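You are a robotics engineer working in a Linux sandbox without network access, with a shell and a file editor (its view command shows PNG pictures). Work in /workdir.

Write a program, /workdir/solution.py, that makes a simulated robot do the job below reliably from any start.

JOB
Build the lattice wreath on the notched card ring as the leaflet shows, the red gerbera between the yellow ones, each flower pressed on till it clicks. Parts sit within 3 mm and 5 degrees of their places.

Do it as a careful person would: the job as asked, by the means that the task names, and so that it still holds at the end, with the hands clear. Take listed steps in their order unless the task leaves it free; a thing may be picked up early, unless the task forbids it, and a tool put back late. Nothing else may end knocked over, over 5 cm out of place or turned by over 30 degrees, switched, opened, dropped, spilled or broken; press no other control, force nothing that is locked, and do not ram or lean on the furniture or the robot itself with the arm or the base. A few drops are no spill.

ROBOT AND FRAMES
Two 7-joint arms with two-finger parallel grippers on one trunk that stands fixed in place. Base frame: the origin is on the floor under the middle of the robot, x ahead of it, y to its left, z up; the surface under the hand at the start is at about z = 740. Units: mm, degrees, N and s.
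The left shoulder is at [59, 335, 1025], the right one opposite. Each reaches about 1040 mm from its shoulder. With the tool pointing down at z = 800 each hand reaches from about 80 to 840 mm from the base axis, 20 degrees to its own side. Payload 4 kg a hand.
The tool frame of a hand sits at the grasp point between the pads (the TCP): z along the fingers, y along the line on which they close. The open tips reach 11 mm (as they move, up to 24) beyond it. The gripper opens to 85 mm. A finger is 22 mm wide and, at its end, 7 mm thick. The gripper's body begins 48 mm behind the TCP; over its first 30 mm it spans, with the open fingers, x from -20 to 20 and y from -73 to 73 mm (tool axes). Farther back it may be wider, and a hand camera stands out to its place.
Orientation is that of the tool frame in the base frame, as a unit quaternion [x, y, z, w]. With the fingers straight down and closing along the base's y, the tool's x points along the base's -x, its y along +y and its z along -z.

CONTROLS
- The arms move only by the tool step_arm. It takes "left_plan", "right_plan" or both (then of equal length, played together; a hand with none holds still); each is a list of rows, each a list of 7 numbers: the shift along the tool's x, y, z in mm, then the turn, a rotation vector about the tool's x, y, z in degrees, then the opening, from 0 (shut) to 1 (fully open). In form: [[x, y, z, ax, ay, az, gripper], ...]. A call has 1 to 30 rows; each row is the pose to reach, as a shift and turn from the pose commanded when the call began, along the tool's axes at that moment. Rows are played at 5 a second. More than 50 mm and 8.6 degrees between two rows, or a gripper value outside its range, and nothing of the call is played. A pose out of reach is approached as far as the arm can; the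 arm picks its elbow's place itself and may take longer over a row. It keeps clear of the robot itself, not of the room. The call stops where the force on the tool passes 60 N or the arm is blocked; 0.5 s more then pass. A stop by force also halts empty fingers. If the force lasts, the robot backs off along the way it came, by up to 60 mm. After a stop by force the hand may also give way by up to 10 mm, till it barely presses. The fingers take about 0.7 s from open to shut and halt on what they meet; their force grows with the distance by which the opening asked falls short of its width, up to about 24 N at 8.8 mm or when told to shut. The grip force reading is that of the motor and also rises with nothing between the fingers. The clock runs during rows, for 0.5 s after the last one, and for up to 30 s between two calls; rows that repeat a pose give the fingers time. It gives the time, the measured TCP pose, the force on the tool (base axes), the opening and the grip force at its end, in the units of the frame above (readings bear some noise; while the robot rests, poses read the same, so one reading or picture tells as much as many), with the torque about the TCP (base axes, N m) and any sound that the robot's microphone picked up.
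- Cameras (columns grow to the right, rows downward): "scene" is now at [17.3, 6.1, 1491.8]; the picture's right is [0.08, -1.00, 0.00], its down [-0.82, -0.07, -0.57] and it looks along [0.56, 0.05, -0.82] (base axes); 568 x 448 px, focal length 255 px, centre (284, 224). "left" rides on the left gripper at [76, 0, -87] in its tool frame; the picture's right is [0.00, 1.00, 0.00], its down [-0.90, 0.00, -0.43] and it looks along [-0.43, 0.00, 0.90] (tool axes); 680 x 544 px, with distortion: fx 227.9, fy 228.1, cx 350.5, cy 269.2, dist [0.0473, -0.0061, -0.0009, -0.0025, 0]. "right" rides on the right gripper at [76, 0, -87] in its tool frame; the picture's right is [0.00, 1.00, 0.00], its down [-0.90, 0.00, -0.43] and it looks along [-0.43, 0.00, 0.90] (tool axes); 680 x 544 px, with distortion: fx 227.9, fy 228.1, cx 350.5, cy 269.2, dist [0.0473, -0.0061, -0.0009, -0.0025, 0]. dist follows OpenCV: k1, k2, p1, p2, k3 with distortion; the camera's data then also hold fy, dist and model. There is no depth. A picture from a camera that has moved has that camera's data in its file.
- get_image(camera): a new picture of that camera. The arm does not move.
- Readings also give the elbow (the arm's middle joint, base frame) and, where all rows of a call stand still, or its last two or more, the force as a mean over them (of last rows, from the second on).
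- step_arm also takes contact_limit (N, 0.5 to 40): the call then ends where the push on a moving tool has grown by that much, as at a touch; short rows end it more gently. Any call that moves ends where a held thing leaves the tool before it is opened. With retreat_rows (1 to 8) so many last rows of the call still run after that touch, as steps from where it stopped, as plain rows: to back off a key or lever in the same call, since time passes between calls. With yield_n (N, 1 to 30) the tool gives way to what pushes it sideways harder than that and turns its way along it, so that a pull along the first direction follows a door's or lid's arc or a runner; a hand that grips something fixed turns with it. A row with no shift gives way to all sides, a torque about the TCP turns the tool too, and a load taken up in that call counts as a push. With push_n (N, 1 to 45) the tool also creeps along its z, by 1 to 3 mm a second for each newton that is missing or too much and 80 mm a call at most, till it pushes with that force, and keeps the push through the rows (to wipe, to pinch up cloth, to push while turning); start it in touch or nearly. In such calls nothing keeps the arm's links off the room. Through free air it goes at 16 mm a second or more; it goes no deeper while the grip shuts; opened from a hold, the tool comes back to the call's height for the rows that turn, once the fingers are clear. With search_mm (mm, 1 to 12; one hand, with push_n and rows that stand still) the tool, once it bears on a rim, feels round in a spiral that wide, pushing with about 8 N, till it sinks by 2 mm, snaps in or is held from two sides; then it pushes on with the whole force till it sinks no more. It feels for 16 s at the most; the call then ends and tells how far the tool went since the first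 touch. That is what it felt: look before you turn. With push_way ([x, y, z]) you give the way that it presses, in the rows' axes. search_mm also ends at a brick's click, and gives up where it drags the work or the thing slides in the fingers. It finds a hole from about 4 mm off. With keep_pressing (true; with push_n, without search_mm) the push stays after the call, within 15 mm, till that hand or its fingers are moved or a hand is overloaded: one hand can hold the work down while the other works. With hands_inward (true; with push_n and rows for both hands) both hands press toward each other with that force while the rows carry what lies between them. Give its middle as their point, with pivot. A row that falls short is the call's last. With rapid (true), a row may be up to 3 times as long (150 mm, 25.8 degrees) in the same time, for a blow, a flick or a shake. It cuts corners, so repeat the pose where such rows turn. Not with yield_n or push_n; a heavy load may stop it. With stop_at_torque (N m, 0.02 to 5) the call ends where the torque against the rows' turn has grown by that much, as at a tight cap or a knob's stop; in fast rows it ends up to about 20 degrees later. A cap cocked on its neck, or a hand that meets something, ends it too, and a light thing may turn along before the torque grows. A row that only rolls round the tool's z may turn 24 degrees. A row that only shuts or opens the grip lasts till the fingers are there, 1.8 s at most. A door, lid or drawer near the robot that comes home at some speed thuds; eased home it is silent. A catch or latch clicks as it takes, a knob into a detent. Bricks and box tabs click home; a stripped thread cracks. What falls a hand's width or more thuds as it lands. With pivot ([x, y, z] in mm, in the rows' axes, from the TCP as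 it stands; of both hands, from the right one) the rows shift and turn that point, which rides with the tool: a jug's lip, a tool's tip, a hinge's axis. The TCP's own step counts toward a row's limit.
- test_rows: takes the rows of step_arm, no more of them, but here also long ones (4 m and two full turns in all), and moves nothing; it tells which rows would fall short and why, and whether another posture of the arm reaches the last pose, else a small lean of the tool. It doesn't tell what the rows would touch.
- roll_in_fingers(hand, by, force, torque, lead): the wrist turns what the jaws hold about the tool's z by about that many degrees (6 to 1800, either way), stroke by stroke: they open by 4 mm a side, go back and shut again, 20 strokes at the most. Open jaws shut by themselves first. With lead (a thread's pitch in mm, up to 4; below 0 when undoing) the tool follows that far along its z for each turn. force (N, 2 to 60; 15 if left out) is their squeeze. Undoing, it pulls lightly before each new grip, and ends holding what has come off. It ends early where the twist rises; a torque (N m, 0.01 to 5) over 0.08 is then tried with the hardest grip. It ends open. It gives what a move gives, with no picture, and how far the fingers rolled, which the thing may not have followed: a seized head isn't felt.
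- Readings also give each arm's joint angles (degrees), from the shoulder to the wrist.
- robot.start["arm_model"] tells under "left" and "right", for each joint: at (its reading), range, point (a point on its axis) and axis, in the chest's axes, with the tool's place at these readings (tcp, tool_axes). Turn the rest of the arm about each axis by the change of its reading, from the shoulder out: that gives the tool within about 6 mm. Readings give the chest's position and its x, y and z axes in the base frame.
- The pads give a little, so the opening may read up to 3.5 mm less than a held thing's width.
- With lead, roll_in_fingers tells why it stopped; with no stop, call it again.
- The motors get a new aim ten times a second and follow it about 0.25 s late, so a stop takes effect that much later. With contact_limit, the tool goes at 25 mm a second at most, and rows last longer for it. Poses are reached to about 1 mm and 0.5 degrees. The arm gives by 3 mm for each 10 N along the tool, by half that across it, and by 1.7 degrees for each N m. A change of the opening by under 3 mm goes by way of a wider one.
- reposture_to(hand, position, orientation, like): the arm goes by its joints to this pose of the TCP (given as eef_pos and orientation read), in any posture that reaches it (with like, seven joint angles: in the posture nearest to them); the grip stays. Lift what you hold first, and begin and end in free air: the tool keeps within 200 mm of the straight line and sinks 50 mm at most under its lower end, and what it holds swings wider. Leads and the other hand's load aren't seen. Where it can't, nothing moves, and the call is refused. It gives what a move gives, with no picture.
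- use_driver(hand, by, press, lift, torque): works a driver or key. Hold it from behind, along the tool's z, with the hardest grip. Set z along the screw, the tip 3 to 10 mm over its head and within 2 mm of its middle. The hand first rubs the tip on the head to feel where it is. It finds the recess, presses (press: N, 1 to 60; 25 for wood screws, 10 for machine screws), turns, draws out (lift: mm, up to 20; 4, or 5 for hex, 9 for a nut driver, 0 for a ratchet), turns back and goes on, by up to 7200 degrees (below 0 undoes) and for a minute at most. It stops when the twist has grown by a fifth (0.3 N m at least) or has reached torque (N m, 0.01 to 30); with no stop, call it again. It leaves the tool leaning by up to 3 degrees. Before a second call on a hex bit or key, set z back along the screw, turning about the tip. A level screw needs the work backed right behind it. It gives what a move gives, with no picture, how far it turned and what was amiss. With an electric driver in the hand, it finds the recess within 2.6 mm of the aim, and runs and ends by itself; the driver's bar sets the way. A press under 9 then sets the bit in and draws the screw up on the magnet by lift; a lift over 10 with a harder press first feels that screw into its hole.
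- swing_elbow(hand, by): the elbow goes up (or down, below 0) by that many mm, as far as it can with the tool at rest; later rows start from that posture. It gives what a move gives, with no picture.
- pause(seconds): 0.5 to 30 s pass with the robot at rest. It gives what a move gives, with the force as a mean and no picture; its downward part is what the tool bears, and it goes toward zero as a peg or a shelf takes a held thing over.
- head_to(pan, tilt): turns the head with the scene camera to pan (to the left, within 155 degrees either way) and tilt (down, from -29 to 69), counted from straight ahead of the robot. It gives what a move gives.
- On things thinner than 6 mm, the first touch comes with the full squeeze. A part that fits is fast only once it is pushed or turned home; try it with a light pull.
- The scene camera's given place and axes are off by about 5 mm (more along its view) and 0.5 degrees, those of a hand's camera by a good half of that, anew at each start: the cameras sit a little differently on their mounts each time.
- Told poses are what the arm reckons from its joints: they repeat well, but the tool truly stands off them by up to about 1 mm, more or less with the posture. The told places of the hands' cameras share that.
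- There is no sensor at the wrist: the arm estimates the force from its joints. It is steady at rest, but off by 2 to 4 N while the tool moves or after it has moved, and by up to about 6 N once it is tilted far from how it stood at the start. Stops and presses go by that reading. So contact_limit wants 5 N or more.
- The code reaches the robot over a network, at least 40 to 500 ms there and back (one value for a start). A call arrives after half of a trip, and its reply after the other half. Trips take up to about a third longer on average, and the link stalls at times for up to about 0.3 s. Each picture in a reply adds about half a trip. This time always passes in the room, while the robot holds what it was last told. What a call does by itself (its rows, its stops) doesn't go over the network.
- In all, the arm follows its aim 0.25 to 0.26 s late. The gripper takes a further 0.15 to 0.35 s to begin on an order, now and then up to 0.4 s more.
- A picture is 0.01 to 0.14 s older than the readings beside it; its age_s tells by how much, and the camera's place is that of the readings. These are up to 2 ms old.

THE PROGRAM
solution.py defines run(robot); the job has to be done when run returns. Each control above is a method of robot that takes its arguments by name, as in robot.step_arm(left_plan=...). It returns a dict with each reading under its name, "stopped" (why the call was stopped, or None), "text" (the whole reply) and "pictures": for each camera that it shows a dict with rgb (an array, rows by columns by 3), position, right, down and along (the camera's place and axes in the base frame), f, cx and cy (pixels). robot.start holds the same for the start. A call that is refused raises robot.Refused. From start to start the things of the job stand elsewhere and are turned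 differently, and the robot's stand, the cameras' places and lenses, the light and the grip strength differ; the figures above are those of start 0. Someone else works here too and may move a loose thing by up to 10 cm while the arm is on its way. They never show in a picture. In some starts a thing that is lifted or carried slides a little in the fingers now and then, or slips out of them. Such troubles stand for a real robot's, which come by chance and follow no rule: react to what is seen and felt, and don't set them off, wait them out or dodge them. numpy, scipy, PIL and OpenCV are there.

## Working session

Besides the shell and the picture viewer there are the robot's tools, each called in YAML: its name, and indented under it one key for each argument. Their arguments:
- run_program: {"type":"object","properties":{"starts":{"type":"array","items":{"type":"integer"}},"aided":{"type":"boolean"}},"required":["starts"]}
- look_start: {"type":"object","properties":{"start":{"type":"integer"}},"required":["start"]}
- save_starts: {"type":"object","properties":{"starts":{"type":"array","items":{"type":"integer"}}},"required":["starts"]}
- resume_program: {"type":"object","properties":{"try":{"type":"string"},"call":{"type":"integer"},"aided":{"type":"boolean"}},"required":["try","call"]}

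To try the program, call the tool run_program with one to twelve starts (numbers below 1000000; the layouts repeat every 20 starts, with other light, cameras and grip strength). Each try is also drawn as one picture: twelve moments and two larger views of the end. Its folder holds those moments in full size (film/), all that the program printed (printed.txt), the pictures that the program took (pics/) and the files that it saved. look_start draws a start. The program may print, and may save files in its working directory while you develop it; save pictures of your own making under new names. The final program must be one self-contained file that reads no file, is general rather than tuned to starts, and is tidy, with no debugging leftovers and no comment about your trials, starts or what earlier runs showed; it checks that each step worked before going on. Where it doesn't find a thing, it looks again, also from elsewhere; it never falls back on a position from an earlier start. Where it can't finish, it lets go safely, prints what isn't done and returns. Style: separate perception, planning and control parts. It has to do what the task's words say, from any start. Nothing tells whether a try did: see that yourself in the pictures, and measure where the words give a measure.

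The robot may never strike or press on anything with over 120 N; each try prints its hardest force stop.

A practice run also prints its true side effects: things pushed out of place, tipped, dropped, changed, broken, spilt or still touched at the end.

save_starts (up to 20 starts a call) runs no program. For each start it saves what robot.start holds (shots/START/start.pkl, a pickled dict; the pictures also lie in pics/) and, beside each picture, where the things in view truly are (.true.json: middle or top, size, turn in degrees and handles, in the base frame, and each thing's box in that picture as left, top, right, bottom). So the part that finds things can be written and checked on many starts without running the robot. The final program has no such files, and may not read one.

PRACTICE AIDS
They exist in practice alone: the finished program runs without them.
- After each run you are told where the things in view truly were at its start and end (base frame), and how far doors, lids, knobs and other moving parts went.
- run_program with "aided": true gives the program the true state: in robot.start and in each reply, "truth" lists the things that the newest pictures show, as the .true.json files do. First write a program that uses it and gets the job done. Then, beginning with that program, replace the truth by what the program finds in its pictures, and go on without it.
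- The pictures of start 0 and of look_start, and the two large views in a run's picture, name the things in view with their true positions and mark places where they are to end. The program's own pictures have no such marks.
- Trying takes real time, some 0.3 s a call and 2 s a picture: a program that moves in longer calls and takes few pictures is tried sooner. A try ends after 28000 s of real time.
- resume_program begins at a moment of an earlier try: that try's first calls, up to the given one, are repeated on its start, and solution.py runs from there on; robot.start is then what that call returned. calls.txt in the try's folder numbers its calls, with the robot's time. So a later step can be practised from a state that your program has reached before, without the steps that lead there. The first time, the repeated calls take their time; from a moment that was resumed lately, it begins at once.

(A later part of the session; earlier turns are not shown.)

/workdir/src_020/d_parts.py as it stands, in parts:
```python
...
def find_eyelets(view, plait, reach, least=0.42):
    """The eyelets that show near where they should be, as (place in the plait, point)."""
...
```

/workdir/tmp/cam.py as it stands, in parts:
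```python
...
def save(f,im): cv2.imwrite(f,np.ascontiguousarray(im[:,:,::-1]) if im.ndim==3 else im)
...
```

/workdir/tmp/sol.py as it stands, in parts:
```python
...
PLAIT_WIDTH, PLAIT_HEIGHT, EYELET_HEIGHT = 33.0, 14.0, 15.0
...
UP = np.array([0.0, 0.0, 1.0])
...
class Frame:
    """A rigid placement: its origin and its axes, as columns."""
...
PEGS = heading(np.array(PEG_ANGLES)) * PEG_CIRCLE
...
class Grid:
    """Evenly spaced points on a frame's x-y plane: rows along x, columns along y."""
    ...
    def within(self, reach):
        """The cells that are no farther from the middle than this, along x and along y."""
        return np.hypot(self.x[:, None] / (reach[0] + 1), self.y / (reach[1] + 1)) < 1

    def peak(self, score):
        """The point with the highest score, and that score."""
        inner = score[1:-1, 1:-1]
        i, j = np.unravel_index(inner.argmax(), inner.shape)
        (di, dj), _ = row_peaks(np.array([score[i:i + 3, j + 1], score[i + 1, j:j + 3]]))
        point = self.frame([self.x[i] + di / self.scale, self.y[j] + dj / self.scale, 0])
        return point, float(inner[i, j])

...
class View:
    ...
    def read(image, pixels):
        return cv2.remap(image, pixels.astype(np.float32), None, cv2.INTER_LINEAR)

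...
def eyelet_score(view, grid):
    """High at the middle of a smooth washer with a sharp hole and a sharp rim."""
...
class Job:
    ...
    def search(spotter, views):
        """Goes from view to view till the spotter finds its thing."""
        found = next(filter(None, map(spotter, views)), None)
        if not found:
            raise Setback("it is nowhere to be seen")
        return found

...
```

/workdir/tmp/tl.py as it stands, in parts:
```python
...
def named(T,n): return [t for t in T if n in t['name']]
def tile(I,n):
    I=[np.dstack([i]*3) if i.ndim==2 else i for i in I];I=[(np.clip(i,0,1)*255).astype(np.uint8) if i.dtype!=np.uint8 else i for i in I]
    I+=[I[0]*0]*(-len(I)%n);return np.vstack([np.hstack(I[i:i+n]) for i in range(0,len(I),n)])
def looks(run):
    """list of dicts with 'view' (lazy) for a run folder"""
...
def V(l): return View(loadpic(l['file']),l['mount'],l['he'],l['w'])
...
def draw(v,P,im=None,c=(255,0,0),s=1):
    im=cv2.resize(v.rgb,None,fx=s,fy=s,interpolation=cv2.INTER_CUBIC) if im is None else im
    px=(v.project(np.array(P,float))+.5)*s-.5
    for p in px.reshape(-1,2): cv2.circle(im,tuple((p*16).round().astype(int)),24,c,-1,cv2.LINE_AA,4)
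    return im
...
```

View /workdir/tmp/o.png

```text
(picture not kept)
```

```bash
cd /workdir; grep -n "^def \|^class \|^# ---" src/d_parts.py; sed -n '/^def find_ferns/,/^def find_flowers/p' src/d_parts.py
```

```text
5:def ridge_lines(view):
41:class Trace:
48:def end_overhang(view, end, along):
54:def apparent_widths(view, middles, across):
61:def trace_stick(view, a, b, reach=4.0):
95:def find_sticks(view):
111:def measure_stick(above, aside, guess):
137:def covered_points(view, stick):
148:def held_stick_end(view, stick):
174:def fern_outline_distance(x, y):
181:def find_ferns(view):
206:def rim_strength(image, radius, scale):
215:def find_collar(view, top, reach):
228:def fit_leaf(views, fern, free_pitch):
253:def leaf_height(views, fern, station):
269:def fern_by_collar(above, aside, guess):
292:class Silhouette:
326:def fern_by_outline(views, guess, others):
347:def measure_fern(above, aside, guess, built, free_pegs):
370:def petal_map(view, colour):
383:def find_flowers(view):
399:def flower_middle(view, colour, petals_frame, reach):
408:def petals_middle(views, colour, petals_frame, reach):
414:def fit_petals(views, guess):
437:def hub_shows(view, petals_frame):
443:def measure_flower(above, aside, guess):
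456:def measure_held(view, part, height_known):
476:def eyelet_score(view, grid):
492:def find_eyelets(view, plait, reach, least=0.42):
503:def spot_plait(view):
513:def fit_woven_rim(views, guess):
528:def turn_to_eyelets(views, rim):
540:def measure_plait(views, guess):
554:def fit_plait(sightings, plait, pivot, stiffness):
def find_ferns(view):
    grid = view.footprint(5, 0.4)
    leafy, warm, rich, bare, clear = view.sample(
        grid.points, blur(view.leafy, 1), view.warm, view.rich, view.bare, view.clear)
    collar_green = correlate(leafy * np.clip(rich - 1.2 * warm, 0, 1), band(0, 8, grid.scale))
    x, y = np.mgrid[-44:45, -44:45] / grid.scale
    distance = [fern_outline_distance(x * c + y * s, y * c - x * s)
                for c, s, _ in heading(np.arange(0, 360, 6.0))]
    scores = np.array([correlate(leafy, (d < 0) / (d < 0).sum()
                                 - (np.abs(d - 5) < 4) / (np.abs(d - 5) < 4).sum())
                       for d in distance])
    on_table = correlate(bare, band(0, 45, grid.scale)) > 0.2 * clear
    score = (scores.max(axis=0) + 0.6 * collar_green) * (scores.max(axis=0) > 0.25) * on_table
    ferns = []
    for i, j in grid.peaks(score, 0.62, 8):
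        fern = Part("fern", Frame.level(at_height(grid.points[i, j], 0),
                                        6.0 * scores[:, i, j].argmax()))
        tip_in_sight = view.sample(fern.frame([[[105, 0, 5]]]), view.clear).all()
        if (tip_in_sight or score[i, j] > 0.95) and not any(
                fern.is_at(other) or segment_distance(fern.place, *other.ends) < 15
                for other in ferns):
            ferns.append(fern)
    return ferns


def rim_strength(image, radius, scale):
    """How much the image rises outward across each quarter of a circle round each cell."""
    kernel = band(radius, radius + 1.5, scale) - band(radius - 1.5, radius, scale, radius + 1.5)
    half = len(kernel) // 2
    x, y = np.mgrid[-half:half + 1, -half:half + 1]
    shares = [np.maximum(way, 0) ** 2 / np.maximum(x * x + y * y, 1) for way in (x, y, -x, -y)]
    return np.array([correlate(image, 4 * kernel * share) for share in shares])


def find_collar(view, top, reach):
    """The middle of a collar's top face, near this frame and in its plane, and a score."""
    grid = Grid(top, reach[0] + 11, reach[1] + 11, 3)
    warm, rich, green, clear = view.sample(grid.points, view.warm, view.rich,
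                                           view.relative[..., 1].copy(), view.clear)
    collar_green = np.clip(rich - 1.5 * warm, 0, 1) * ramp(warm, 0.05, -0.02)
    face = correlate(collar_green, band(0, COLLAR_RADIUS, 3))
    rim = rim_strength(collar_green, COLLAR_RADIUS, 3).mean(axis=0)
    hole = np.maximum(*(rim_strength(image, HOLE_RADIUS, 3) for image in (green, collar_green)))
    hole = np.clip(hole, 0, 1).prod(axis=0) ** 0.25
    return grid.peak(np.sqrt(np.maximum(face + rim, 0) * hole) * clear * grid.within(reach))


def fit_leaf(views, fern, free_pitch):
    """Turns a fern about its collar till its leaf matches the views; (frame, score)."""
    x, y = np.meshgrid(np.arange(14.0, 108), np.arange(-26.0, 27), indexing="ij")
    distance = fern_outline_distance(x, y)
    inside, outside = (distance < 0) & (distance > -7), (distance > 0) & (distance < 7)
    weights = inside / inside.sum() - outside / outside.sum()
    points = np.stack([x, y, np.full_like(x, LEAF_HEIGHT - COLLAR_HEIGHT)], axis=-1)
    top = Frame(fern(UP * COLLAR_HEIGHT), fern.axes)

    def posed(angles):
        return top @ Frame(np.zeros(3), turn(UP * angles[0]) @ turn([0, angles[1], 0]))

    def score(angles):
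        return np.mean([(view.sample(posed(angles)(points), view.leafy) * weights).sum()
                        for view in views])

    pitches = np.arange(-24, 25, 6.0) if free_pitch else [0.0]
    yaw, pitch = max(((a, b) for a in np.arange(-24, 25, 3.0) for b in pitches), key=score)
    if free_pitch:
        yaw, pitch = max(((yaw + a, pitch + b) for a in (-2, -1, 0, 1, 2)
                          for b in np.arange(-4.5, 5, 1.5)), key=score)
    best = max(((yaw + a, pitch) for a in np.arange(-2, 2.1, 0.25)), key=score)
    return posed(best) @ Frame.level(-UP * COLLAR_HEIGHT, 0), float(score(best))


def leaf_height(views, fern, station):
    """At which height over a fern's frame the two views agree on this part of its leaf."""
    def slopes(view, points):
        green, rich, warm = view.sample(points, view.relative[..., 1].copy(), view.rich, view.warm)
        images = blur(np.dstack([green, 3 * rich, 3 * warm]), 0.7)
        return unit(np.ravel(np.gradient(images, axis=(0, 1)) * on_leaf[..., None]))

    def agreement(height):
        first, second = (slopes(view, patch.points + fern.axes[:, 2] * height) for view in views)
        return first @ second

    patch = Grid(fern @ Frame.level([station, 0, 0], 0), 8, 16, 2)
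    on_leaf = fern_outline_distance(*np.meshgrid(patch.x + station, patch.y, indexing="ij")) < 2
    return max(np.arange(0, COLLAR_HEIGHT + 2, 0.25), key=agreement)


def fern_by_collar(above, aside, guess):
    """The frame of a fern whose collar shows its hole in both views, and a score.

    The score counts twice for a fern that turns out to lie flat on the table, either way up.
    """
    views = [above, aside]
    first, first_score = find_collar(above, Frame.level(guess(UP * COLLAR_HEIGHT), 0), (14, 14))
    ahead = seen_at(above, first, max(22, first[2] - TABLE))
    second, second_score = find_collar(aside, Frame.level(ahead, 0), (20, 20))
    top, miss = triangulate(views, [first, second])
    if first_score < 0.15 or second_score < 0.12 or miss > 1.5 or top[2] < TABLE + 4:
        return guess, 0.0
    frame, score = fit_leaf(views, Frame.level(top - UP * COLLAR_HEIGHT, guess.yaw), True)
    under = resting_point(above, top, COLLAR_HEIGHT) - UP * COLLAR_HEIGHT
    if under[2] > TABLE + 1 or frame.tilt > 5:
        return frame, score
    frame = Frame.level(under, frame.yaw)
    base, tip = (leaf_height(views, frame, station) for station in (19, 82))
    if base + 2 * (base - tip) > 9.5:       # the leaf slopes down from the top of the collar
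        frame = frame @ Frame(UP * COLLAR_HEIGHT, turn([180, 0, 0]))
    return frame, 2 * score


class Silhouette:
    """Rates how much of a view's leaf green a fern would cover, however it lies."""
    STATIONS = np.linspace(LEAF_STATIONS[0], LEAF_STATIONS[-1], 32)
    HALF = np.c_[STATIONS, np.interp(STATIONS, LEAF_STATIONS, LEAF_HALF_WIDTHS), 0 * STATIONS + 2]
    POINTS = np.vstack([UP * COLLAR_HEIGHT / 2, HALF, HALF[::-1] * [1, -1, 1]])

    def __init__(self, view, near, others):
        self.view = view
        self.weights = (view.leafy - 0.35) * view.clear
        for other in others:
            hull = cv2.convexHull(view.project(other.outline).round().astype(np.int32))
            cv2.fillConvexPoly(self.weights, hull, 0)
        self.sums = np.cumsum(self.weights, axis=1) - self.weights / 2
        self.scale = view.focal[0] / ((near - view.camera.origin) @ view.camera.axes[:, 2])
        self.spots = correlate(self.weights, band(0, 7, self.scale)) * np.pi * 7 ** 2

    def middle(self, near):
        """The middle of the green round this point."""
        grid = Grid(Frame.level(near, 0), 90, 90, 0.5)
        green = np.maximum(self.view.sample(grid.points, self.weights) - 0.15, 0) + 1e-9
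        for _ in range(4):
            weights = green * np.exp(-(level_distance(grid.points, near) / 55) ** 4)
            near = np.tensordot(weights, grid.points) / weights.sum()
        return near

    def cover(self, frame):
        """The weights' integral over the fern, in square mm, by Green's theorem."""
        pixels = self.view.project(frame(self.POINTS))[None]
        x, y = pixels[0, 1:].T
        steps = (np.roll(y, -1) - np.roll(y, 1)) / 2
        leaf = View.read(self.sums, pixels)[0, 1:] @ steps * np.sign(x @ steps)
        return leaf / self.scale ** 2 + View.read(self.spots, pixels[:, :1])[0, 0]


def fern_by_outline(views, guess, others):
    """The rough frame of a fern that may lie at any slant, and how much green it covers."""
    near = at_height(guess(LEAF_MIDDLE), 18)
    silhouettes = [Silhouette(view, near, others) for view in views]
    middle, _ = triangulate(views, [silhouette.middle(near) for silhouette in silhouettes])
    middle[2] = np.clip(middle[2], TABLE + 2, TABLE + 50)

    def posed(x):
        axes = Rotation.from_euler("ZYX", x[3:] * [2, 2, 4], degrees=True).as_matrix()
        return Frame(x[:3] - axes @ LEAF_MIDDLE, axes)

    def cost(x):
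        unlikely = max(0, TABLE - x[2], x[2] - TABLE - 55, posed(x).tilt - 88)
        return 100 * unlikely - np.mean([silhouette.cover(posed(x)) for silhouette in silhouettes])

    starts = [np.r_[middle, (guess.yaw + way) / 2, 0, roll / 4]
              for way in (0, 180) for roll in (-60, 0, 60)]
    best = descend(cost, [descend(cost, starts, 6.0, 0.3).x], 3.0, 0.1)
    return posed(best.x), -best.fun


def measure_fern(above, aside, guess, built, free_pegs):
    """A fern's pose, from a view from over it and one from the side.

    One that fell may be on a free peg, upside down, or so askew that its pose is doubtful.
    """
    views, good = [above, aside], 0.57
    frame, score = fern_by_collar(above, aside, guess.frame)
    if score < good:
        rough, cover = fern_by_outline(views, guess.frame, [p for p in built if p.kind == "fern"])
        middle = rough(LEAF_MIDDLE)
        fits = [fern_by_collar(*views, rough.turned_about(middle, UP * way)) for way in (0, 180)]
        fits += [fit_leaf(views, Frame.level(peg, angle_of(middle - peg)), True)
                 for peg in free_pegs if level_distance(peg, middle) < 75]
        frame, score = max(fits, key=lambda fit: fit[1])
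        if score < good and cover > 500:
            return Part("fern", rough, doubtful=True)
    return Part("fern", frame) if score > 0.25 else None


# ======================================================================================
# Perception: flowers
# ======================================================================================

def petal_map(view, colour):
    """Near one on petals of this colour."""
    if colour == "red":
        return ramp(view.warm - np.maximum(view.rich, 0), 0.45, 0.7)
    if colour == "white":
        return (ramp(view.warm - view.rich, 0.11, 0.19) * ramp(view.rich, 0.03, -0.03)
                * ramp(view.warm, 0.34, 0.27))
    red, green, blue = np.moveaxis(view.smooth, 2, 0)
    washed_out = ramp(green, 240, 250) * ramp(green - blue, 35, 55)
    return (np.maximum(ramp(view.rich - 0.8 * view.warm, 0.06, 0.2), washed_out)
            * ramp(red - green, -12, -4))


def find_flowers(view):
```

```bash
cd /workdir; cat > y.sh <<'EOF'
#!/bin/bash
# compact log between two call numbers: y.sh RUNFOLDER a b [max]
grep -E "FORCED|Trouble|seen|grasp|PUT|done|stopped in|NUDGE" /workdir/runs/$1/printed.txt | awk -F'#' -v A=$2 -v B=$3 '{split($2,a," "); if ($0 ~ /^Trouble/) {if (p) print} else if (a[1]>=A && a[1]<=B) {p=1; print} else p=0}' | sed -E 's/step_arm stopped in row.*\[\(/touch /; s/true-est \[[^]]*\]/T/; s/ L 0.0//; s/\.[0-9]*//g; s/ +/ /g; s/ fern//; s/\[ /[/g; s/ \]/]/g; s/Trouble with a/!/; s/lean \[-?0 -?0 -?0\]//; s/MAKESHIFT/M/; s/something is in the way of the fingers/in the way/' | cut -c1-110 | awk '{if ($2=="seen" && last=="seen") next; last=$2; print}' | head -${4:-60}
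EOF
chmod +x y.sh; ./y.sh 025_start1039 225 760 100
```

```text
#232 t=402 done the plait; ring [445 -50] -0 T yaw -91 tilt 0
 #237 seen right [572 -224 740] yaw -68 tilt 0 T yaw -69 tilt 0
 #237 grasp cost 14 hold 0 tips [572 -224 741]  yaw 111 
 #243 FORCED DROP of at [472 -65 848]
!: it slipped out of the fingers
 #250 seen right [497 -106 749] yaw -17 tilt 35 T yaw -17 tilt 37
 #256 grasp cost 574 hold 0 tips [495 -104 745]  yaw 158 
 #258 touch [495, -104, 782], 28)]
!: in the way
 #264 seen right [497 -104 745] yaw -20 tilt 28 T yaw -17 tilt 37
 #270 grasp cost 637 hold 110 tips [495 -104 746]  yaw 278 M
 #272 touch [496, -103, 786], 28)]
!: in the way
 #279 seen right [497 -101 744] yaw -9 tilt 25 T yaw -9 tilt 36
 #289 grasp cost 348 hold 150 tips [492 -107 752]  yaw 81 M
 #291 touch [492, -107, 783], 28)]
!: in the way
 #300 seen left [623 244 740] yaw 56 tilt 0 T yaw 57 tilt 0
 #300 grasp cost 3 hold 0 tips [623 244 741]  yaw 237 
 #306 FORCED DROP of at [518 165 848]
!: it slipped out of the fingers
 #313 seen left [468 175 749] yaw 48 tilt 180 T yaw 48 tilt 177
 #320 grasp cost 57 hold 0 tips [464 170 742] lean [-8 7 0] yaw 228 M
 #324 PUT DOWN at [410 108 768] 
 #336 seen right [408 115 749] yaw 105 tilt 180 T yaw 105 tilt 177
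 #356 grasp cost 124 hold 0 tips [409 110 745] lean [-33 -9 0] yaw 285 M
 #360 PUT DOWN at [634 -231 770] lean [69 -18 0]
 #371 seen right [655 -203 740] yaw -106 tilt 0 T yaw -107 tilt 0
 #371 grasp cost 4 hold 0 tips [655 -203 741]  yaw 73 
 #377 FORCED DROP of at [407 49 848]
!: it slipped out of the fingers
 #386 seen left [413 49 753] yaw -7 tilt 0 T yaw -5 tilt 12
 #392 grasp cost 596 hold 0 tips [413 48 758]  yaw 173 
 #394 touch [413, 48, 797], 27)]
!: in the way
 #400 seen left [413 49 753] yaw -7 tilt 0 T yaw -5 tilt 11
 #406 grasp cost 678 hold 110 tips [413 49 759]  yaw 25 M
 #408 touch [412, 48, 796], 27)]
!: in the way
 #414 seen left [413 49 753] yaw -7 tilt 0 T yaw -5 tilt 11
 #421 grasp cost 691 hold 110 tips [414 49 758]  yaw 263 M
 #423 touch [415, 48, 797], 27)]
!: in the way
 #431 seen right [687 -399 740] yaw 33 tilt 0 T yaw 33 tilt 0
 #431 grasp cost 1 hold 0 tips [687 -399 741]  yaw 213 
 #437 FORCED DROP of at [585 -104 848]
!: it slipped out of the fingers
 #444 seen right [601 -126 740] yaw 80 tilt 0 T yaw 81 tilt 0
 #450 grasp cost 157 hold 110 tips [601 -125 744]  yaw 320 M
 #454 PUT DOWN at [622 -215 769] 
 #463 seen right [621 -214 740] yaw -89 tilt 0 T yaw -89 tilt 0
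 #463 grasp cost 4 hold 0 tips [621 -214 741]  yaw 91 
#476 t=883 done a; ring [445 -50] -0 T yaw -91 tilt 0
 #480 seen right [495 -118 751] yaw 43 tilt 18 T yaw 42 tilt 23
 #491 grasp cost 547 hold 36 tips [493 -121 751]  yaw 222 
 #494 touch [494, -121, 783], 22)]
!: in the way
 #501 seen right [496 -119 746] yaw 43 tilt 19 T yaw 42 tilt 23
 #513 grasp cost 335 hold 186 tips [488 -122 752]  yaw 372 M
!: the fingers closed to 7 mm, not 16
 #524 seen right [497 -119 744] yaw 71 tilt 22 T yaw 72 tilt 22
 #530 grasp cost 650 hold 0 tips [497 -123 749]  yaw 252 
 #532 touch [498, -123, 797], 28)]
!: in the way
 #538 seen right [525 -33 778] yaw -108 tilt 16 T yaw 72 tilt 23
 #545 grasp cost 148 hold 0 tips [525 -38 776]  yaw 68 
!: the fingers closed to 0 mm, not 16
 #558 seen left [354 17 754] yaw 19 tilt 3 T yaw 21 tilt 14
 #565 grasp cost 647 hold 0 tips [355 15 759]  yaw 202 
 #567 touch [355, 15, 801], 27)]
!: in the way
 #575 seen right [356 17 756] yaw 20 tilt 4 T yaw 21 tilt 14
 #583 grasp cost 721 hold 110 tips [355 18 759]  yaw 318 M
 #585 touch [356, 18, 797], 27)]
!: in the way
 #592 seen left [352 16 760] yaw 20 tilt 10 T yaw 21 tilt 14
 #599 grasp cost 687 hold 110 tips [356 17 761]  yaw 261 M
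 #601 touch [356, 17, 797], 27)]
!: in the way
 #608 seen left [356 15 749] yaw 21 tilt 8 T yaw 21 tilt 14
 #615 grasp cost 762 hold 110 tips [354 18 759]  yaw 110 M
 #617 touch [355, 19, 797], 27)]
!: in the way
 #626 seen right [703 -89 740] yaw -127 tilt 0 T yaw -128 tilt 0
 #626 grasp cost 60 hold 0 tips [703 -89 741]  yaw 52 
 #632 FORCED DROP of at [678 -82 848]
!: it slipped out of the fingers
 #641 seen right [681 -67 740] yaw -91 tilt 0 T yaw -92 tilt 0
 #641 grasp cost 16 hold 0 tips [681 -67 741]  yaw 88 
#655 t=1252 done a; ring [428 -55] 12 T yaw -77 tilt 0
 #660 seen left [527 -37 774] yaw -114 tilt 18 T yaw 70 tilt 22
 #668 grasp cost 556 hold 110 tips [494 -123 756]  yaw 131 M
 #670 touch [495, -124, 783], 27)]
!: the fingers closed to 0 mm, not 16
 #681 seen left [500 -109 741] yaw 76 tilt 28 T yaw 72 tilt 24
 #688 grasp cost 345 hold 150 tips [491 -118 753]  yaw 162 M
!: the fingers closed to 0 mm, not 16
 #699 seen left [496 -113 745] yaw 58 tilt 23 T yaw 58 tilt 24
 #706 grasp cost 599 hold 0 tips [495 -116 753]  yaw 237 
 #708 touch [496, -116, 791], 28)]
```

```bash
cd /workdir; cat > tmp/slips.py <<'EOF'
import glob,re
tot=0
for f in sorted(glob.glob('/workdir/runs/*/printed.txt')):
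    L=open(f).read().split('\n'); run=f.split('/')[3]
    tot+=any('done the plait' in l for l in L)
    for i,l in enumerate(L):
        if 'slipped out' in l and not any('FORCED DROP' in m for m in L[max(0,i-3):i]):
            pk=[m for m in L[:i] if re.search(r'#\d+ (picked|grasp|seen|plait \[)',m)][-2:]
            ev=[m for m in L[max(0,i-3):i] if 'left the tool' in m or 'thud' in m]
            nx=[m for m in L[i:] if re.search(r'#\d+ (seen|plait \[)',m)][:1]
            sn=[m for m in L[:i] if re.search(r'#\d+ (seen|plait \[)',m)][-1:]
            c=lambda s:re.sub(r' +',' ',re.sub(r'\.\d*','',s))
            print(run,l[13:25],'|',c(sn[0])[:42] if sn else '','|','lifted' if pk and 'picked' in pk[-1] else 'atlift','|',[re.findall(r'#\d+|row \d+|\[\(.*',c(e)) for e in ev],'->',c(nx[0])[:42] if nx else '')
print(tot)
EOF
python3 tmp/slips.py | cut -c1-230; grep -n "def tip_reach" -A8 src/a_model.py; grep -nE "^[A-Z_, ]+ = " src/a_model.py
```

```text
010_start12 a fern: it s |  #243 seen right fern [ 728 -219 740 ] yaw | lifted | [['#249', 'row 8', '[([658, -115, 847], 0)]']] ->  #255 seen right fern [ 658 -206 740 ] yaw
011_start8 the plait: i |  #314 seen left short [370 159 763] yaw 3  | lifted | [] -> 
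013_start17 a short stic |  #190 seen right short [ 568 -491 745] yaw | lifted | [['#195', 'row 7', '[([567, -401, 831], 0)]']] ->  #201 seen right short [ 568 -491 745] yaw
013_start17 a short stic |  #201 seen right short [ 568 -491 745] yaw | atlift | [['#195', 'row 7', '[([567, -401, 831], 0)]']] ->  #211 seen right short [ 568 -490 744 ] ya
013_start17 a fern: it s |  #348 seen right fern [ 730 -214 740 ] yaw | atlift | [] ->  #361 seen right fern [ 730 -211 740 ] yaw
014_start22 a fern: it s |  #357 seen right fern [734 -17 740 ] yaw 1 | atlift | [] ->  #368 seen right fern [741 -20 740 ] yaw 1
014_start23 the plait: i |  #240 plait [486 344 740 ] yaw 2 tilt 0 tr | lifted | [['#247', 'row 8', '[([375, 296, 839], 0)]']] ->  #254 plait [479 341 740 ] yaw 5 tilt 0 tr
014_start23 the plait: i |  #254 plait [479 341 740 ] yaw 5 tilt 0 tr | atlift | [['#258', 'row 4', '[([379, 424, 791], 0)]']] ->  #264 plait [478 340 740 ] yaw 4 tilt 0 tr
014_start28 a fern: it s |  #296 seen right fern [ 593 -341 740 ] yaw | lifted | [['#302', 'row 10', '[([584, -239, 848], 0)]']] ->  #309 seen right fern [ 585 -232 740 ] yaw
014_start29 a fern: it s |  #264 seen right fern [ 615 -430 740 ] yaw | lifted | [['#270', 'row 14', '[([536, -96, 847], 0)]']] ->  #276 seen right fern [607 -73 740 ] yaw 4
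014_start31 a fern: it s |  #254 seen right fern [626 -54 740 ] yaw - | atlift | [] ->  #267 seen right fern [626 -50 740 ] yaw -
014_start31 a fern: it s |  #320 seen right fern [ 599 -404 740 ] yaw | atlift | [] ->  #331 seen right fern [ 598 -403 740 ] yaw
015_start32 a yellow flo |  #737 seen left yellow [468 509 739] yaw - | atlift | [['#741', 'row 4', '[([461, 503, 786], 0)]']] ->  #747 seen left yellow [469 508 740 ] yaw 
015_start34 a fern: it s |  #290 seen right fern [ 552 -165 740 ] yaw | atlift | [] ->  #301 seen right fern [ 554 -168 740 ] yaw
015_start34 a fern: it s |  #340 seen right fern [ 553 -243 740 ] yaw | lifted | [['#346', 'row 12', '[([407, -26, 847], 0)]']] ->  #352 seen right fern [479 -88 758 ] yaw -
015_start35 a fern: it s |  #257 seen right fern [ 725 -317 740 ] yaw | lifted | [['#263', 'row 15', '[([676, -147, 848], 0)]']] ->  #269 seen right fern [ 657 -161 740 ] yaw
015_start43 the plait: i |  #228 plait [487 344 740 ] yaw 3 tilt 0 tr | lifted | [['#244', 'row 5', '[([391, 88, 816], 0)]']] ->  #251 plait [487 -6 760] yaw 1 tilt 0 true
025_start1013 a fern: it s |  #385 seen left fern [484 603 740 ] yaw -6 | atlift | [] ->  #396 seen left fern [482 605 740 ] yaw -6
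025_start1013 a fern: it s |  #481 seen right fern [ 576 -187 759] yaw  | lifted | [['#486', 'row 19', '[([556, -317, 848], 0)]']] ->  #493 seen right fern [ 542 -280 770] yaw 
025_start1014 a fern: it s |  #413 seen right fern [ 554 -244 740 ] yaw | atlift | [] ->  #424 seen right fern [ 558 -239 741] yaw 
025_start1016 a fern: it s |  #392 seen right fern [ 606 -339 740 ] yaw | atlift | [] ->  #403 seen right fern [ 606 -341 740 ] yaw
025_start1035 a fern: it s |  #252 seen right fern [ 740 -129 740 ] yaw | atlift | [] ->  #263 seen right fern [ 741 -131 740 ] yaw
49
105:def tip_reach(opening):
106-    """How far the finger tips stand beyond the TCP at this opening."""
107-    return np.sqrt(57.15 ** 2 - (opening / 2 - 5.5) ** 2) - 32.9
108-
109-
110-@dataclass
111-class Frame:
112-    """A rigid placement: its origin and its axes, as columns."""
113-    origin: np.ndarray
20:TABLE = 740.0                       # each arm's heights are shifted so that this holds
22:RING_OUTER, RING_INNER, RING_HEIGHT = 144.0, 116.0, 20.0
23:NOTCH_PITCH, NOTCH_WIDTH, NOTCH_PLAY = 38.0, 8.3, 1.5
24:STICK_LENGTH = {"short": 226.0, "long": 264.0}
25:STICK_RADIUS = 3.5
26:LAYER_HEIGHT = (8.5, 15.5)          # of the sticks' axes, in the deep and shallow notches
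28:PEG_CIRCLE, PEG_HEIGHT = 130.0, 53.0
29:PEG_ANGLES = (-8.5, -45.0, -81.5, 116.5, 153.5)
30:PLAIT_WIDTH, PLAIT_HEIGHT, EYELET_HEIGHT = 33.0, 14.0, 15.0
31:COLLAR_RADIUS, HOLE_RADIUS, COLLAR_HEIGHT = 8.0, 3.4, 9.0
32:LEAF_STATIONS = (8, 15, 25, 35, 45, 55, 65, 75, 85, 95, 101)    # from the collar's middle
33:LEAF_HALF_WIDTHS = (1.5, 7, 13, 16, 17, 16.5, 14, 10, 6, 2, 0)
34:LEAF_WIDTH, LEAF_HEIGHT = 36.0, 3.0
35:LEAF_MIDDLE = np.array([46.0, 0.0, 2.0])
36:FLOWER_RADIUS = {"yellow": 27.5, "red": 27.5, "white": 22.0}
37:HUB_RADIUS, HUB_HEIGHT, PETAL_HEIGHT, FLOWER_HEIGHT = 9.0, 11.0, 19.2, 24.0
38:FLOWER_SEAT = 43.0
39:LEAFLET_WIDTH, LEAFLET_HEIGHT, LEAFLET_LEAN = 420.0, 250.0, 35.0
42:FERN_TURNS = {0: 100.3, 2: -100.3, 3: -100.3, 4: 100.3}
43:FLOWER_COLOURS = {0: "yellow", 1: "red", 2: "yellow", 3: "white", 4: "white"}
45:SIDE = {"left": 1.0, "right": -1.0}
46:SHOULDER = np.array([59.0, 335.0, 1025.0])
47:UPPER_ARM, FOREARM = 421.0, 314.5
48:ARM_FOLDED = 285.0                  # how near to the shoulder the wrist gets
49:ARM_SPAN = 722.0                    # and how far from it
50:WRIST_TO_TCP, FULL_OPENING = 310.0, 85.0
51:TOOL_DOWN = np.diag([-1.0, 1.0, -1.0])
52:CAMERA_PLACE = np.array([76.2, 0.0, -86.8])
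53:CAMERA_AXES = np.array([[0, 1, 0], [-0.90278, 0, -0.4301], [-0.4301, 0, 0.90278]]).T
54:UP = np.array([0.0, 0.0, 1.0])
227:SLOTS = [Slot(layer, index) for layer in (0, 1) for index in (0, -1, 1, -2, 2)]
228:PEGS = heading(np.array(PEG_ANGLES)) * PEG_CIRCLE
```

```bash
cd /workdir; c() { sed -E 's/step_arm stopped in row.*\[\(/touch /; s/ +/ /g; s/\[ /[/g; s/ \]/]/g' | cut -c1-210; }; grep -B8 -A8 "eyelets don't" runs/025_start68/printed.txt | c; echo; grep -B7 -A6 "doesn't lie in its" runs/025_start1013/printed.txt | c; echo; grep -B9 -A3 "Trouble.*out of reach" runs/025_start1018/printed.txt | c
```

```text
 #236 release short in hand [-53.81 0. 20.27] w 6.9 off aim [0.09 -0.23 -0.44] yaw -178.5 tilt 0.1 tw 56 q7 90.6 true-est [-0.4 -0.24 -0.32] yaw -179.0 tilt 1
 #240 swing {'hand': 'right', 'by': 150} [39.5, 45.8, -2.7, 74.6, 2.3, 59.7, 138.7] 40
#241 t=365.0 done a short stick; ring [429.33 83.21] 1.39 true-est [-0.33 -0.21 0.] yaw -89.0 tilt 0
 #248 plait [437.5 448.15 740.] yaw -4.3 tilt 0.0 true-est [-0.5 -0.15 0.] yaw -94.0 tilt 0 off seat 377.2
 #248 grasp cost 36 hold 0 tips [524.17 545.05 742.] lean [0. -0. 0.] yaw 138 
 #252 picked plait in hand [-0.13 129.85 26.02] w 32.8 off aim [0.22 -0.12 0.3] yaw -4.4 tilt 0.1 tw 114 q7 76.0 true-est [-1.73 2.76 0.34] yaw -95.0 tilt 0
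 #257 align n 3 off [3.31 4.68 5.68 3.56 4.9] tilt 0.52 miss 0.18
 #260 align n 3 off [10.26 5.74 3.27 9.35 8.] tilt 14.38 miss 10.13
Trouble with the plait: its eyelets don't show over the ring
 #263 PUT DOWN plait at [524.17 545.05 765.18] lean [0. -0. 0.]
 #264 lower plait in hand [14.77 163.07 16.03] w 32.8 off aim [0.34 0.48 -0.06] yaw -1.6 tilt 13.9 tw 114 q7 75.1 true-est [7.41 36.92 -2.41] yaw -96.0 tilt 9
 #265 release plait in hand [14.77 163.07 16.03] w 32.8 off aim [-0.17 -0.05 1.5] yaw -1.8 tilt 13.6 tw 114 q7 76.0 true-est [6.08 38.61 -7.41] yaw -96.0 tilt 2
 #274 plait [434.89 451.21 740.] yaw -6.1 tilt 0.0 true-est [-0.89 0.79 0.] yaw -96.0 tilt 0 off seat 383.8
 #274 grasp cost 37 hold 0 tips [524.53 545.37 742.] lean [0. -0. 0.] yaw 136 
 #278 picked plait in hand [0. 129.4 24.99] w 32.8 off aim [0.05 0.02 0.16] yaw -6.2 tilt 0.0 tw 112 q7 76.4 true-est [-1.51 2.42 -0.3] yaw -97.0 tilt 0
 #283 align n 3 off [2.95 3.85 4.46 2.52 3.51] tilt 0.43 miss 0.21
 #286 align n 3 off [0.78 0.5 0.22 1.08 0.93] tilt 0.25 miss 0.13

#183 t=314.9 done a long stick; ring [485.54 143.46] 0.38 true-est [-0.54 -0.46 0.] yaw -90.0 tilt 0
 #187 seen right short [679.48 -377.25 744.89] yaw -67.8 tilt 0.1 L 224.9 true-est [-0.48 0.25 -1.89] yaw 112.0 tilt 0
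 #187 grasp cost 6 hold 0 tips [671.92 -358.73 740.3] lean [0. -0. 0.] yaw -68 
 #191 picked short in hand [-20.02 -0. 19.99] w 6.8 off aim [0.13 0.11 0.28] yaw 112.0 tilt 0.1 tw 66 q7 93.0 true-est [0.4 0.16 -0.89] yaw 112.0 tilt 0
 #194 lower short in hand [-20.13 0. 19.99] w 6.8 off aim [0.02 -0.2 0.08] yaw 0.6 tilt 0.3 tw 222 q7 -46.4 true-est [-0.26 -0.28 -1.61] yaw 1.0 tilt 1
 #195 touch [506.2, 67.6, 780.3], 6.8)]
 #195 release short in hand [-20.13 0. 19.99] w 6.8 off aim [0. 0. 0.] yaw 0.5 tilt 0.4 tw 222 q7 -46.7 true-est [-0.24 0.52 -2.23] yaw 0.0 tilt 1
Trouble with a short stick: it doesn't lie in its notches
 #206 seen left stick [486.07 68.13 759.07] yaw 0.5 tilt 1.1 L 242.9 true-est [-0.07 -0.13 -1.07] yaw 0.0 tilt 1
 #206 grasp cost 95 hold 0 tips [506.06 68.31 753.96] lean [0. -0. 0.] yaw -179 
 #210 picked short in hand [-20.11 0. 19.84] w 7.2 off aim [-0.04 -0.08 0.09] yaw 0.6 tilt 0.8 tw 211 q7 -26.7 true-est [1.15 0. -0.49] yaw 1.0 tilt 3
 #213 lower short in hand [-19.7 0. 19.83] w 7.2 off aim [0.23 0.07 0.06] yaw 0.3 tilt 0.1 tw 211 q7 -26.2 true-est [0.26 -0.78 -0.61] yaw 0.0 tilt 3
 #214 release short in hand [-19.7 0. 19.83] w 7.2 off aim [-0.33 0.08 0.57] yaw 0.5 tilt 0.1 tw 211 q7 -26.1 true-est [-0.22 0.3 -0.23] yaw 0.0 tilt 3
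#218 t=372.7 done a short stick; ring [486.61 145.06] 0.60 true-est [-0.61 -0.06 0.] yaw -90.0 tilt 0

 #447 grasp cost 425 hold 60 tips [435.71 45.37 758.38] lean [30.31 17.5 -0.] yaw 120 MAKESHIFT
 #451 picked white in hand [-16.27 0. 8.72] w 43.2 off aim [0.24 -0.1 0.1] yaw 120.2 tilt 180.0 tw 284 q7 -46.0 
 #451 PUT DOWN white at [382.43 224.23 777.06] lean [0.02 -72. 0.]
 #452 lower white in hand [-16.27 0. 8.72] w 43.2 off aim [0.32 -0.07 0.34] yaw 0.2 tilt 73.5 tw 240 q7 -144.7 
 #453 release white in hand [-16.27 0. 8.72] w 43.2 off aim [0.67 -0.13 -0.37] yaw 0.2 tilt 73.4 tw 240 q7 -146.6 
 #457 swing {'hand': 'right', 'by': 150} [107.9, -14.7, 129.8, 106.4, 12.3, 64.5, 107.3] 63
 #461 ODD {'right hand out of reach, approached as far as the arm can': 'row 11 (row 11: joint 1 at its end (1 is at the shoulder); short by 10.0 mm and 1.0 degrees)'}
 #462 swing {'hand': 'right', 'by': 150} [175.4, -55.4, 94.9, 108.5, 57.8, 75.8, 24.3] 102
 #463 ODD {'right hand out of reach, approached as far as the arm can': 'row 1 (row 1: joint 1 at its end (1 is at the shoulder); short by 37.0 mm and 3.0 degrees)'}
Trouble with a white flower: out of reach
 #465 swing {'hand': 'right', 'by': 150} [92.1, -30.8, 95.7, 107.0, 32.1, 72.5, 83.7] 63
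 #466 REPOSTURE [-27.204011076069623, 15.0, 0.0, 100.0, 0.0, 65.0, 117.20401107606963] [-29.1, 11.2, -1.1, 104.9, 0.3, 64.1, 117.9] [380.0, -500.4, 989.8]
 #473 seen right white [381.45 225.59 740.] yaw 0.0 tilt 0.0 L 0.0 
```

```bash
cd /workdir; sed -n '/^def eyelet_score/,/^def spot_plait/p;/^def fit_plait/,$p' src/d_parts.py; cat > tmp/t40.py <<'EOF'
"""eyelet sightings while lowering the plait"""
from tl import *
I=[]
for run in sys.argv[1:]:
    L=looks(run)
    for n,l in L.items():
        if 'eyelet_sightings' in l['where'] and l['file'] and len(I)<6:
            v=V(l);P=Frame(*l['aim'])@Frame(*l['held'][1])
            E=find_eyelets(v,P,12)
            t=named(l['truth'],'plait')
            print(n,l['hand'],[(a[:2].round(),(b-P(a)).round(1)) for a,b in E],t and (np.array(t[0]['centre'])-P(UP*7),t[0]['yaw']+90-P.yaw,t[0]['tilt']))
            im=draw(v,P(PEGS+UP*EYELET_HEIGHT),c=(255,0,255))
            if E: im=draw(v,[b for a,b in E],im,c=(0,255,255))
            I.append(im)
save('o.png',tile(I[:4],2))
EOF
cd tmp; export OMP_NUM_THREADS=1; python3 t40.py 025_start68
```

```text
def eyelet_score(view, grid):
    """High at the middle of a smooth washer with a sharp hole and a sharp rim."""
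    colours = view.sample(grid.points, view.relative)
    slopes = [np.gradient(blur(image, 0.5 * grid.scale), 1 / grid.scale)
              for image in (colours[..., 1], 2 * (colours[..., 1] - colours[..., 2]))]
    xx, yy, xy = (sum(s[a] * s[b] for s in slopes) for a, b in ((0, 0), (1, 1), (0, 1)))
    damping = xx + yy + 0.06 ** 2
    rims = band(2.8, 4.2, grid.scale, 9) + band(7.3, 8.7, grid.scale, 9)
    half = len(rims) // 2
    x, y = np.mgrid[-half:half + 1, -half:half + 1]
    twice = 2 * np.arctan2(y, x)
    roundness = (correlate((xx - yy) / damping, rims * np.cos(twice))
                 + correlate(2 * xy / damping, rims * np.sin(twice))) / 2
    return roundness * (view.sample(grid.points, view.clear) > 0.99)


def find_eyelets(view, plait, reach, least=0.42):
    """The eyelets that show near where they should be, as (place in the plait, point)."""
    found = []
    for local in PEGS + UP * EYELET_HEIGHT:
        grid = Grid(Frame(plait(local), plait.axes), reach + 11, reach + 11, 2)
        point, score = grid.peak(eyelet_score(view, grid) * grid.within((reach, reach)))
        if score > least:
            found.append((local, point))
    return found


def spot_plait(view):
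def fit_plait(sightings, plait, pivot, stiffness):
    """Moves the plait's frame till its eyelets lie on the sight lines.

    A sighting is (place in the plait, the camera's place, a point on the sight line).
    The stiffness holds back each of three shifts and three turns about the pivot.
    Gives the frame and the misses.
    """
    local, eyes, points = (np.array(column) for column in zip(*sightings))
    rays = unit(points - eyes)

    def posed(x):
        return plait.turned_about(pivot, x[3:]).moved(x[:3])

    def misses(x):
        return np.cross(posed(x)(local) - eyes, rays)

    x = least_squares(lambda x: np.r_[misses(x).ravel(), x * stiffness], np.zeros(6)).x
    return posed(x), np.linalg.norm(misses(x), axis=1)

Traceback (most recent call last):
  File "/workdir/tmp/t40.py", line 8, in <module>
    v=V(l);P=Frame(*l['aim'])@Frame(*l['held'][1])
                                     ~~~~~~~~~^^^
TypeError: 'NoneType' object is not subscriptable
```

View /workdir/tmp/o.png

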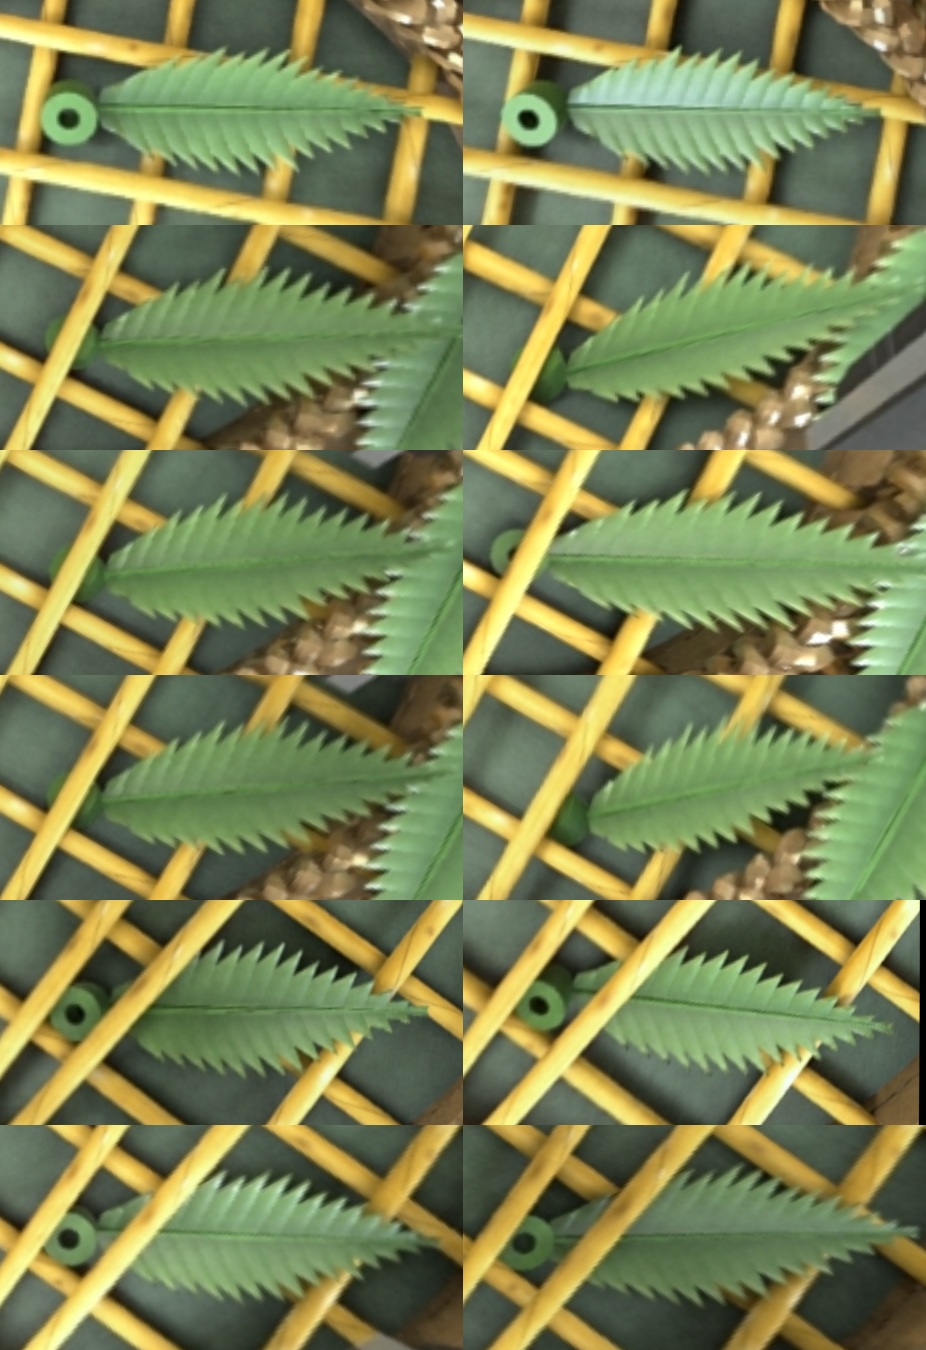

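```bash
cd /workdir/tmp; export OMP_NUM_THREADS=1; cat > t40.py <<'EOF'
"""eyelet sightings while lowering the plait"""
from tl import *
I=[]
def scores(view, plait, reach):
    R=[]
    for local in PEGS + UP * EYELET_HEIGHT:
        grid = Grid(Frame(plait(local), plait.axes), reach + 11, reach + 11, 2)
        point, score = grid.peak(eyelet_score(view, grid) * grid.within((reach, reach)))
        R.append((point,score,(point-plait(local))[:2]))
    return R
for run in sys.argv[1:]:
    L=looks(run)
    for n,l in L.items():
        if 'eyelet_sightings' in l['where'] and l['file'] and len(I)<4:
            h=l if l['held'] else L[n+1]
            v=V(l);P=Frame(*h['aim'])@Frame(*h['held'][1])
            E=scores(v,P,12)
            t=named(l['truth'],'plait')
            print(n,l['hand'],' '.join(f'{s:.2f}{d.round(1)}' for p,s,d in E),t and (np.array(t[0]['centre'])-P(UP*7),round(t[0]['yaw']+90-P.yaw,1),t[0]['tilt']))
            im=draw(v,P(PEGS+UP*EYELET_HEIGHT),c=(255,0,255))
            im=draw(v,[p for p,s,d in E if s>.42] or [P.origin],im,c=(0,255,255))
            I.append(im)
save('o.png',tile(I[2:4],2))
EOF
python3 t40.py 025_start68
```

```text
256 right 0.23[ 1.7 -9.3] 0.83[-3.4  0.5] 0.69[-4.9  1.7] 0.00[-21.9 -23.1] 0.00[-21.9 -23.1] (array([-2.99,  2.39,  1.  ]), -1.5, 0)
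257 left 0.60[-3.  -0.6] 0.00[-21.9 -23.1] 0.00[-21.9 -23.1] -0.00[-21.9 -23.1] 0.00[-21.9 -23.1] (array([-2.99,  2.39,  1.  ]), -1.5, 0)
259 right 0.27[ -2.7 -10.3] 0.82[ 1.7 -0.3] 0.69[ 1.  -0.7] 0.00[-21.9 -23.1] 0.00[-21.9 -23.1] (array([0.28, 0.17, 0.78]), -0.4, 1)
260 left 0.60[ 0.8 -0.8] 0.00[-21.9 -23.1] 0.00[-21.9 -23.1] 0.00[-21.9 -23.1] 0.00[-21.9 -23.1] (array([0.28, 0.17, 0.78]), -0.4, 1)
```

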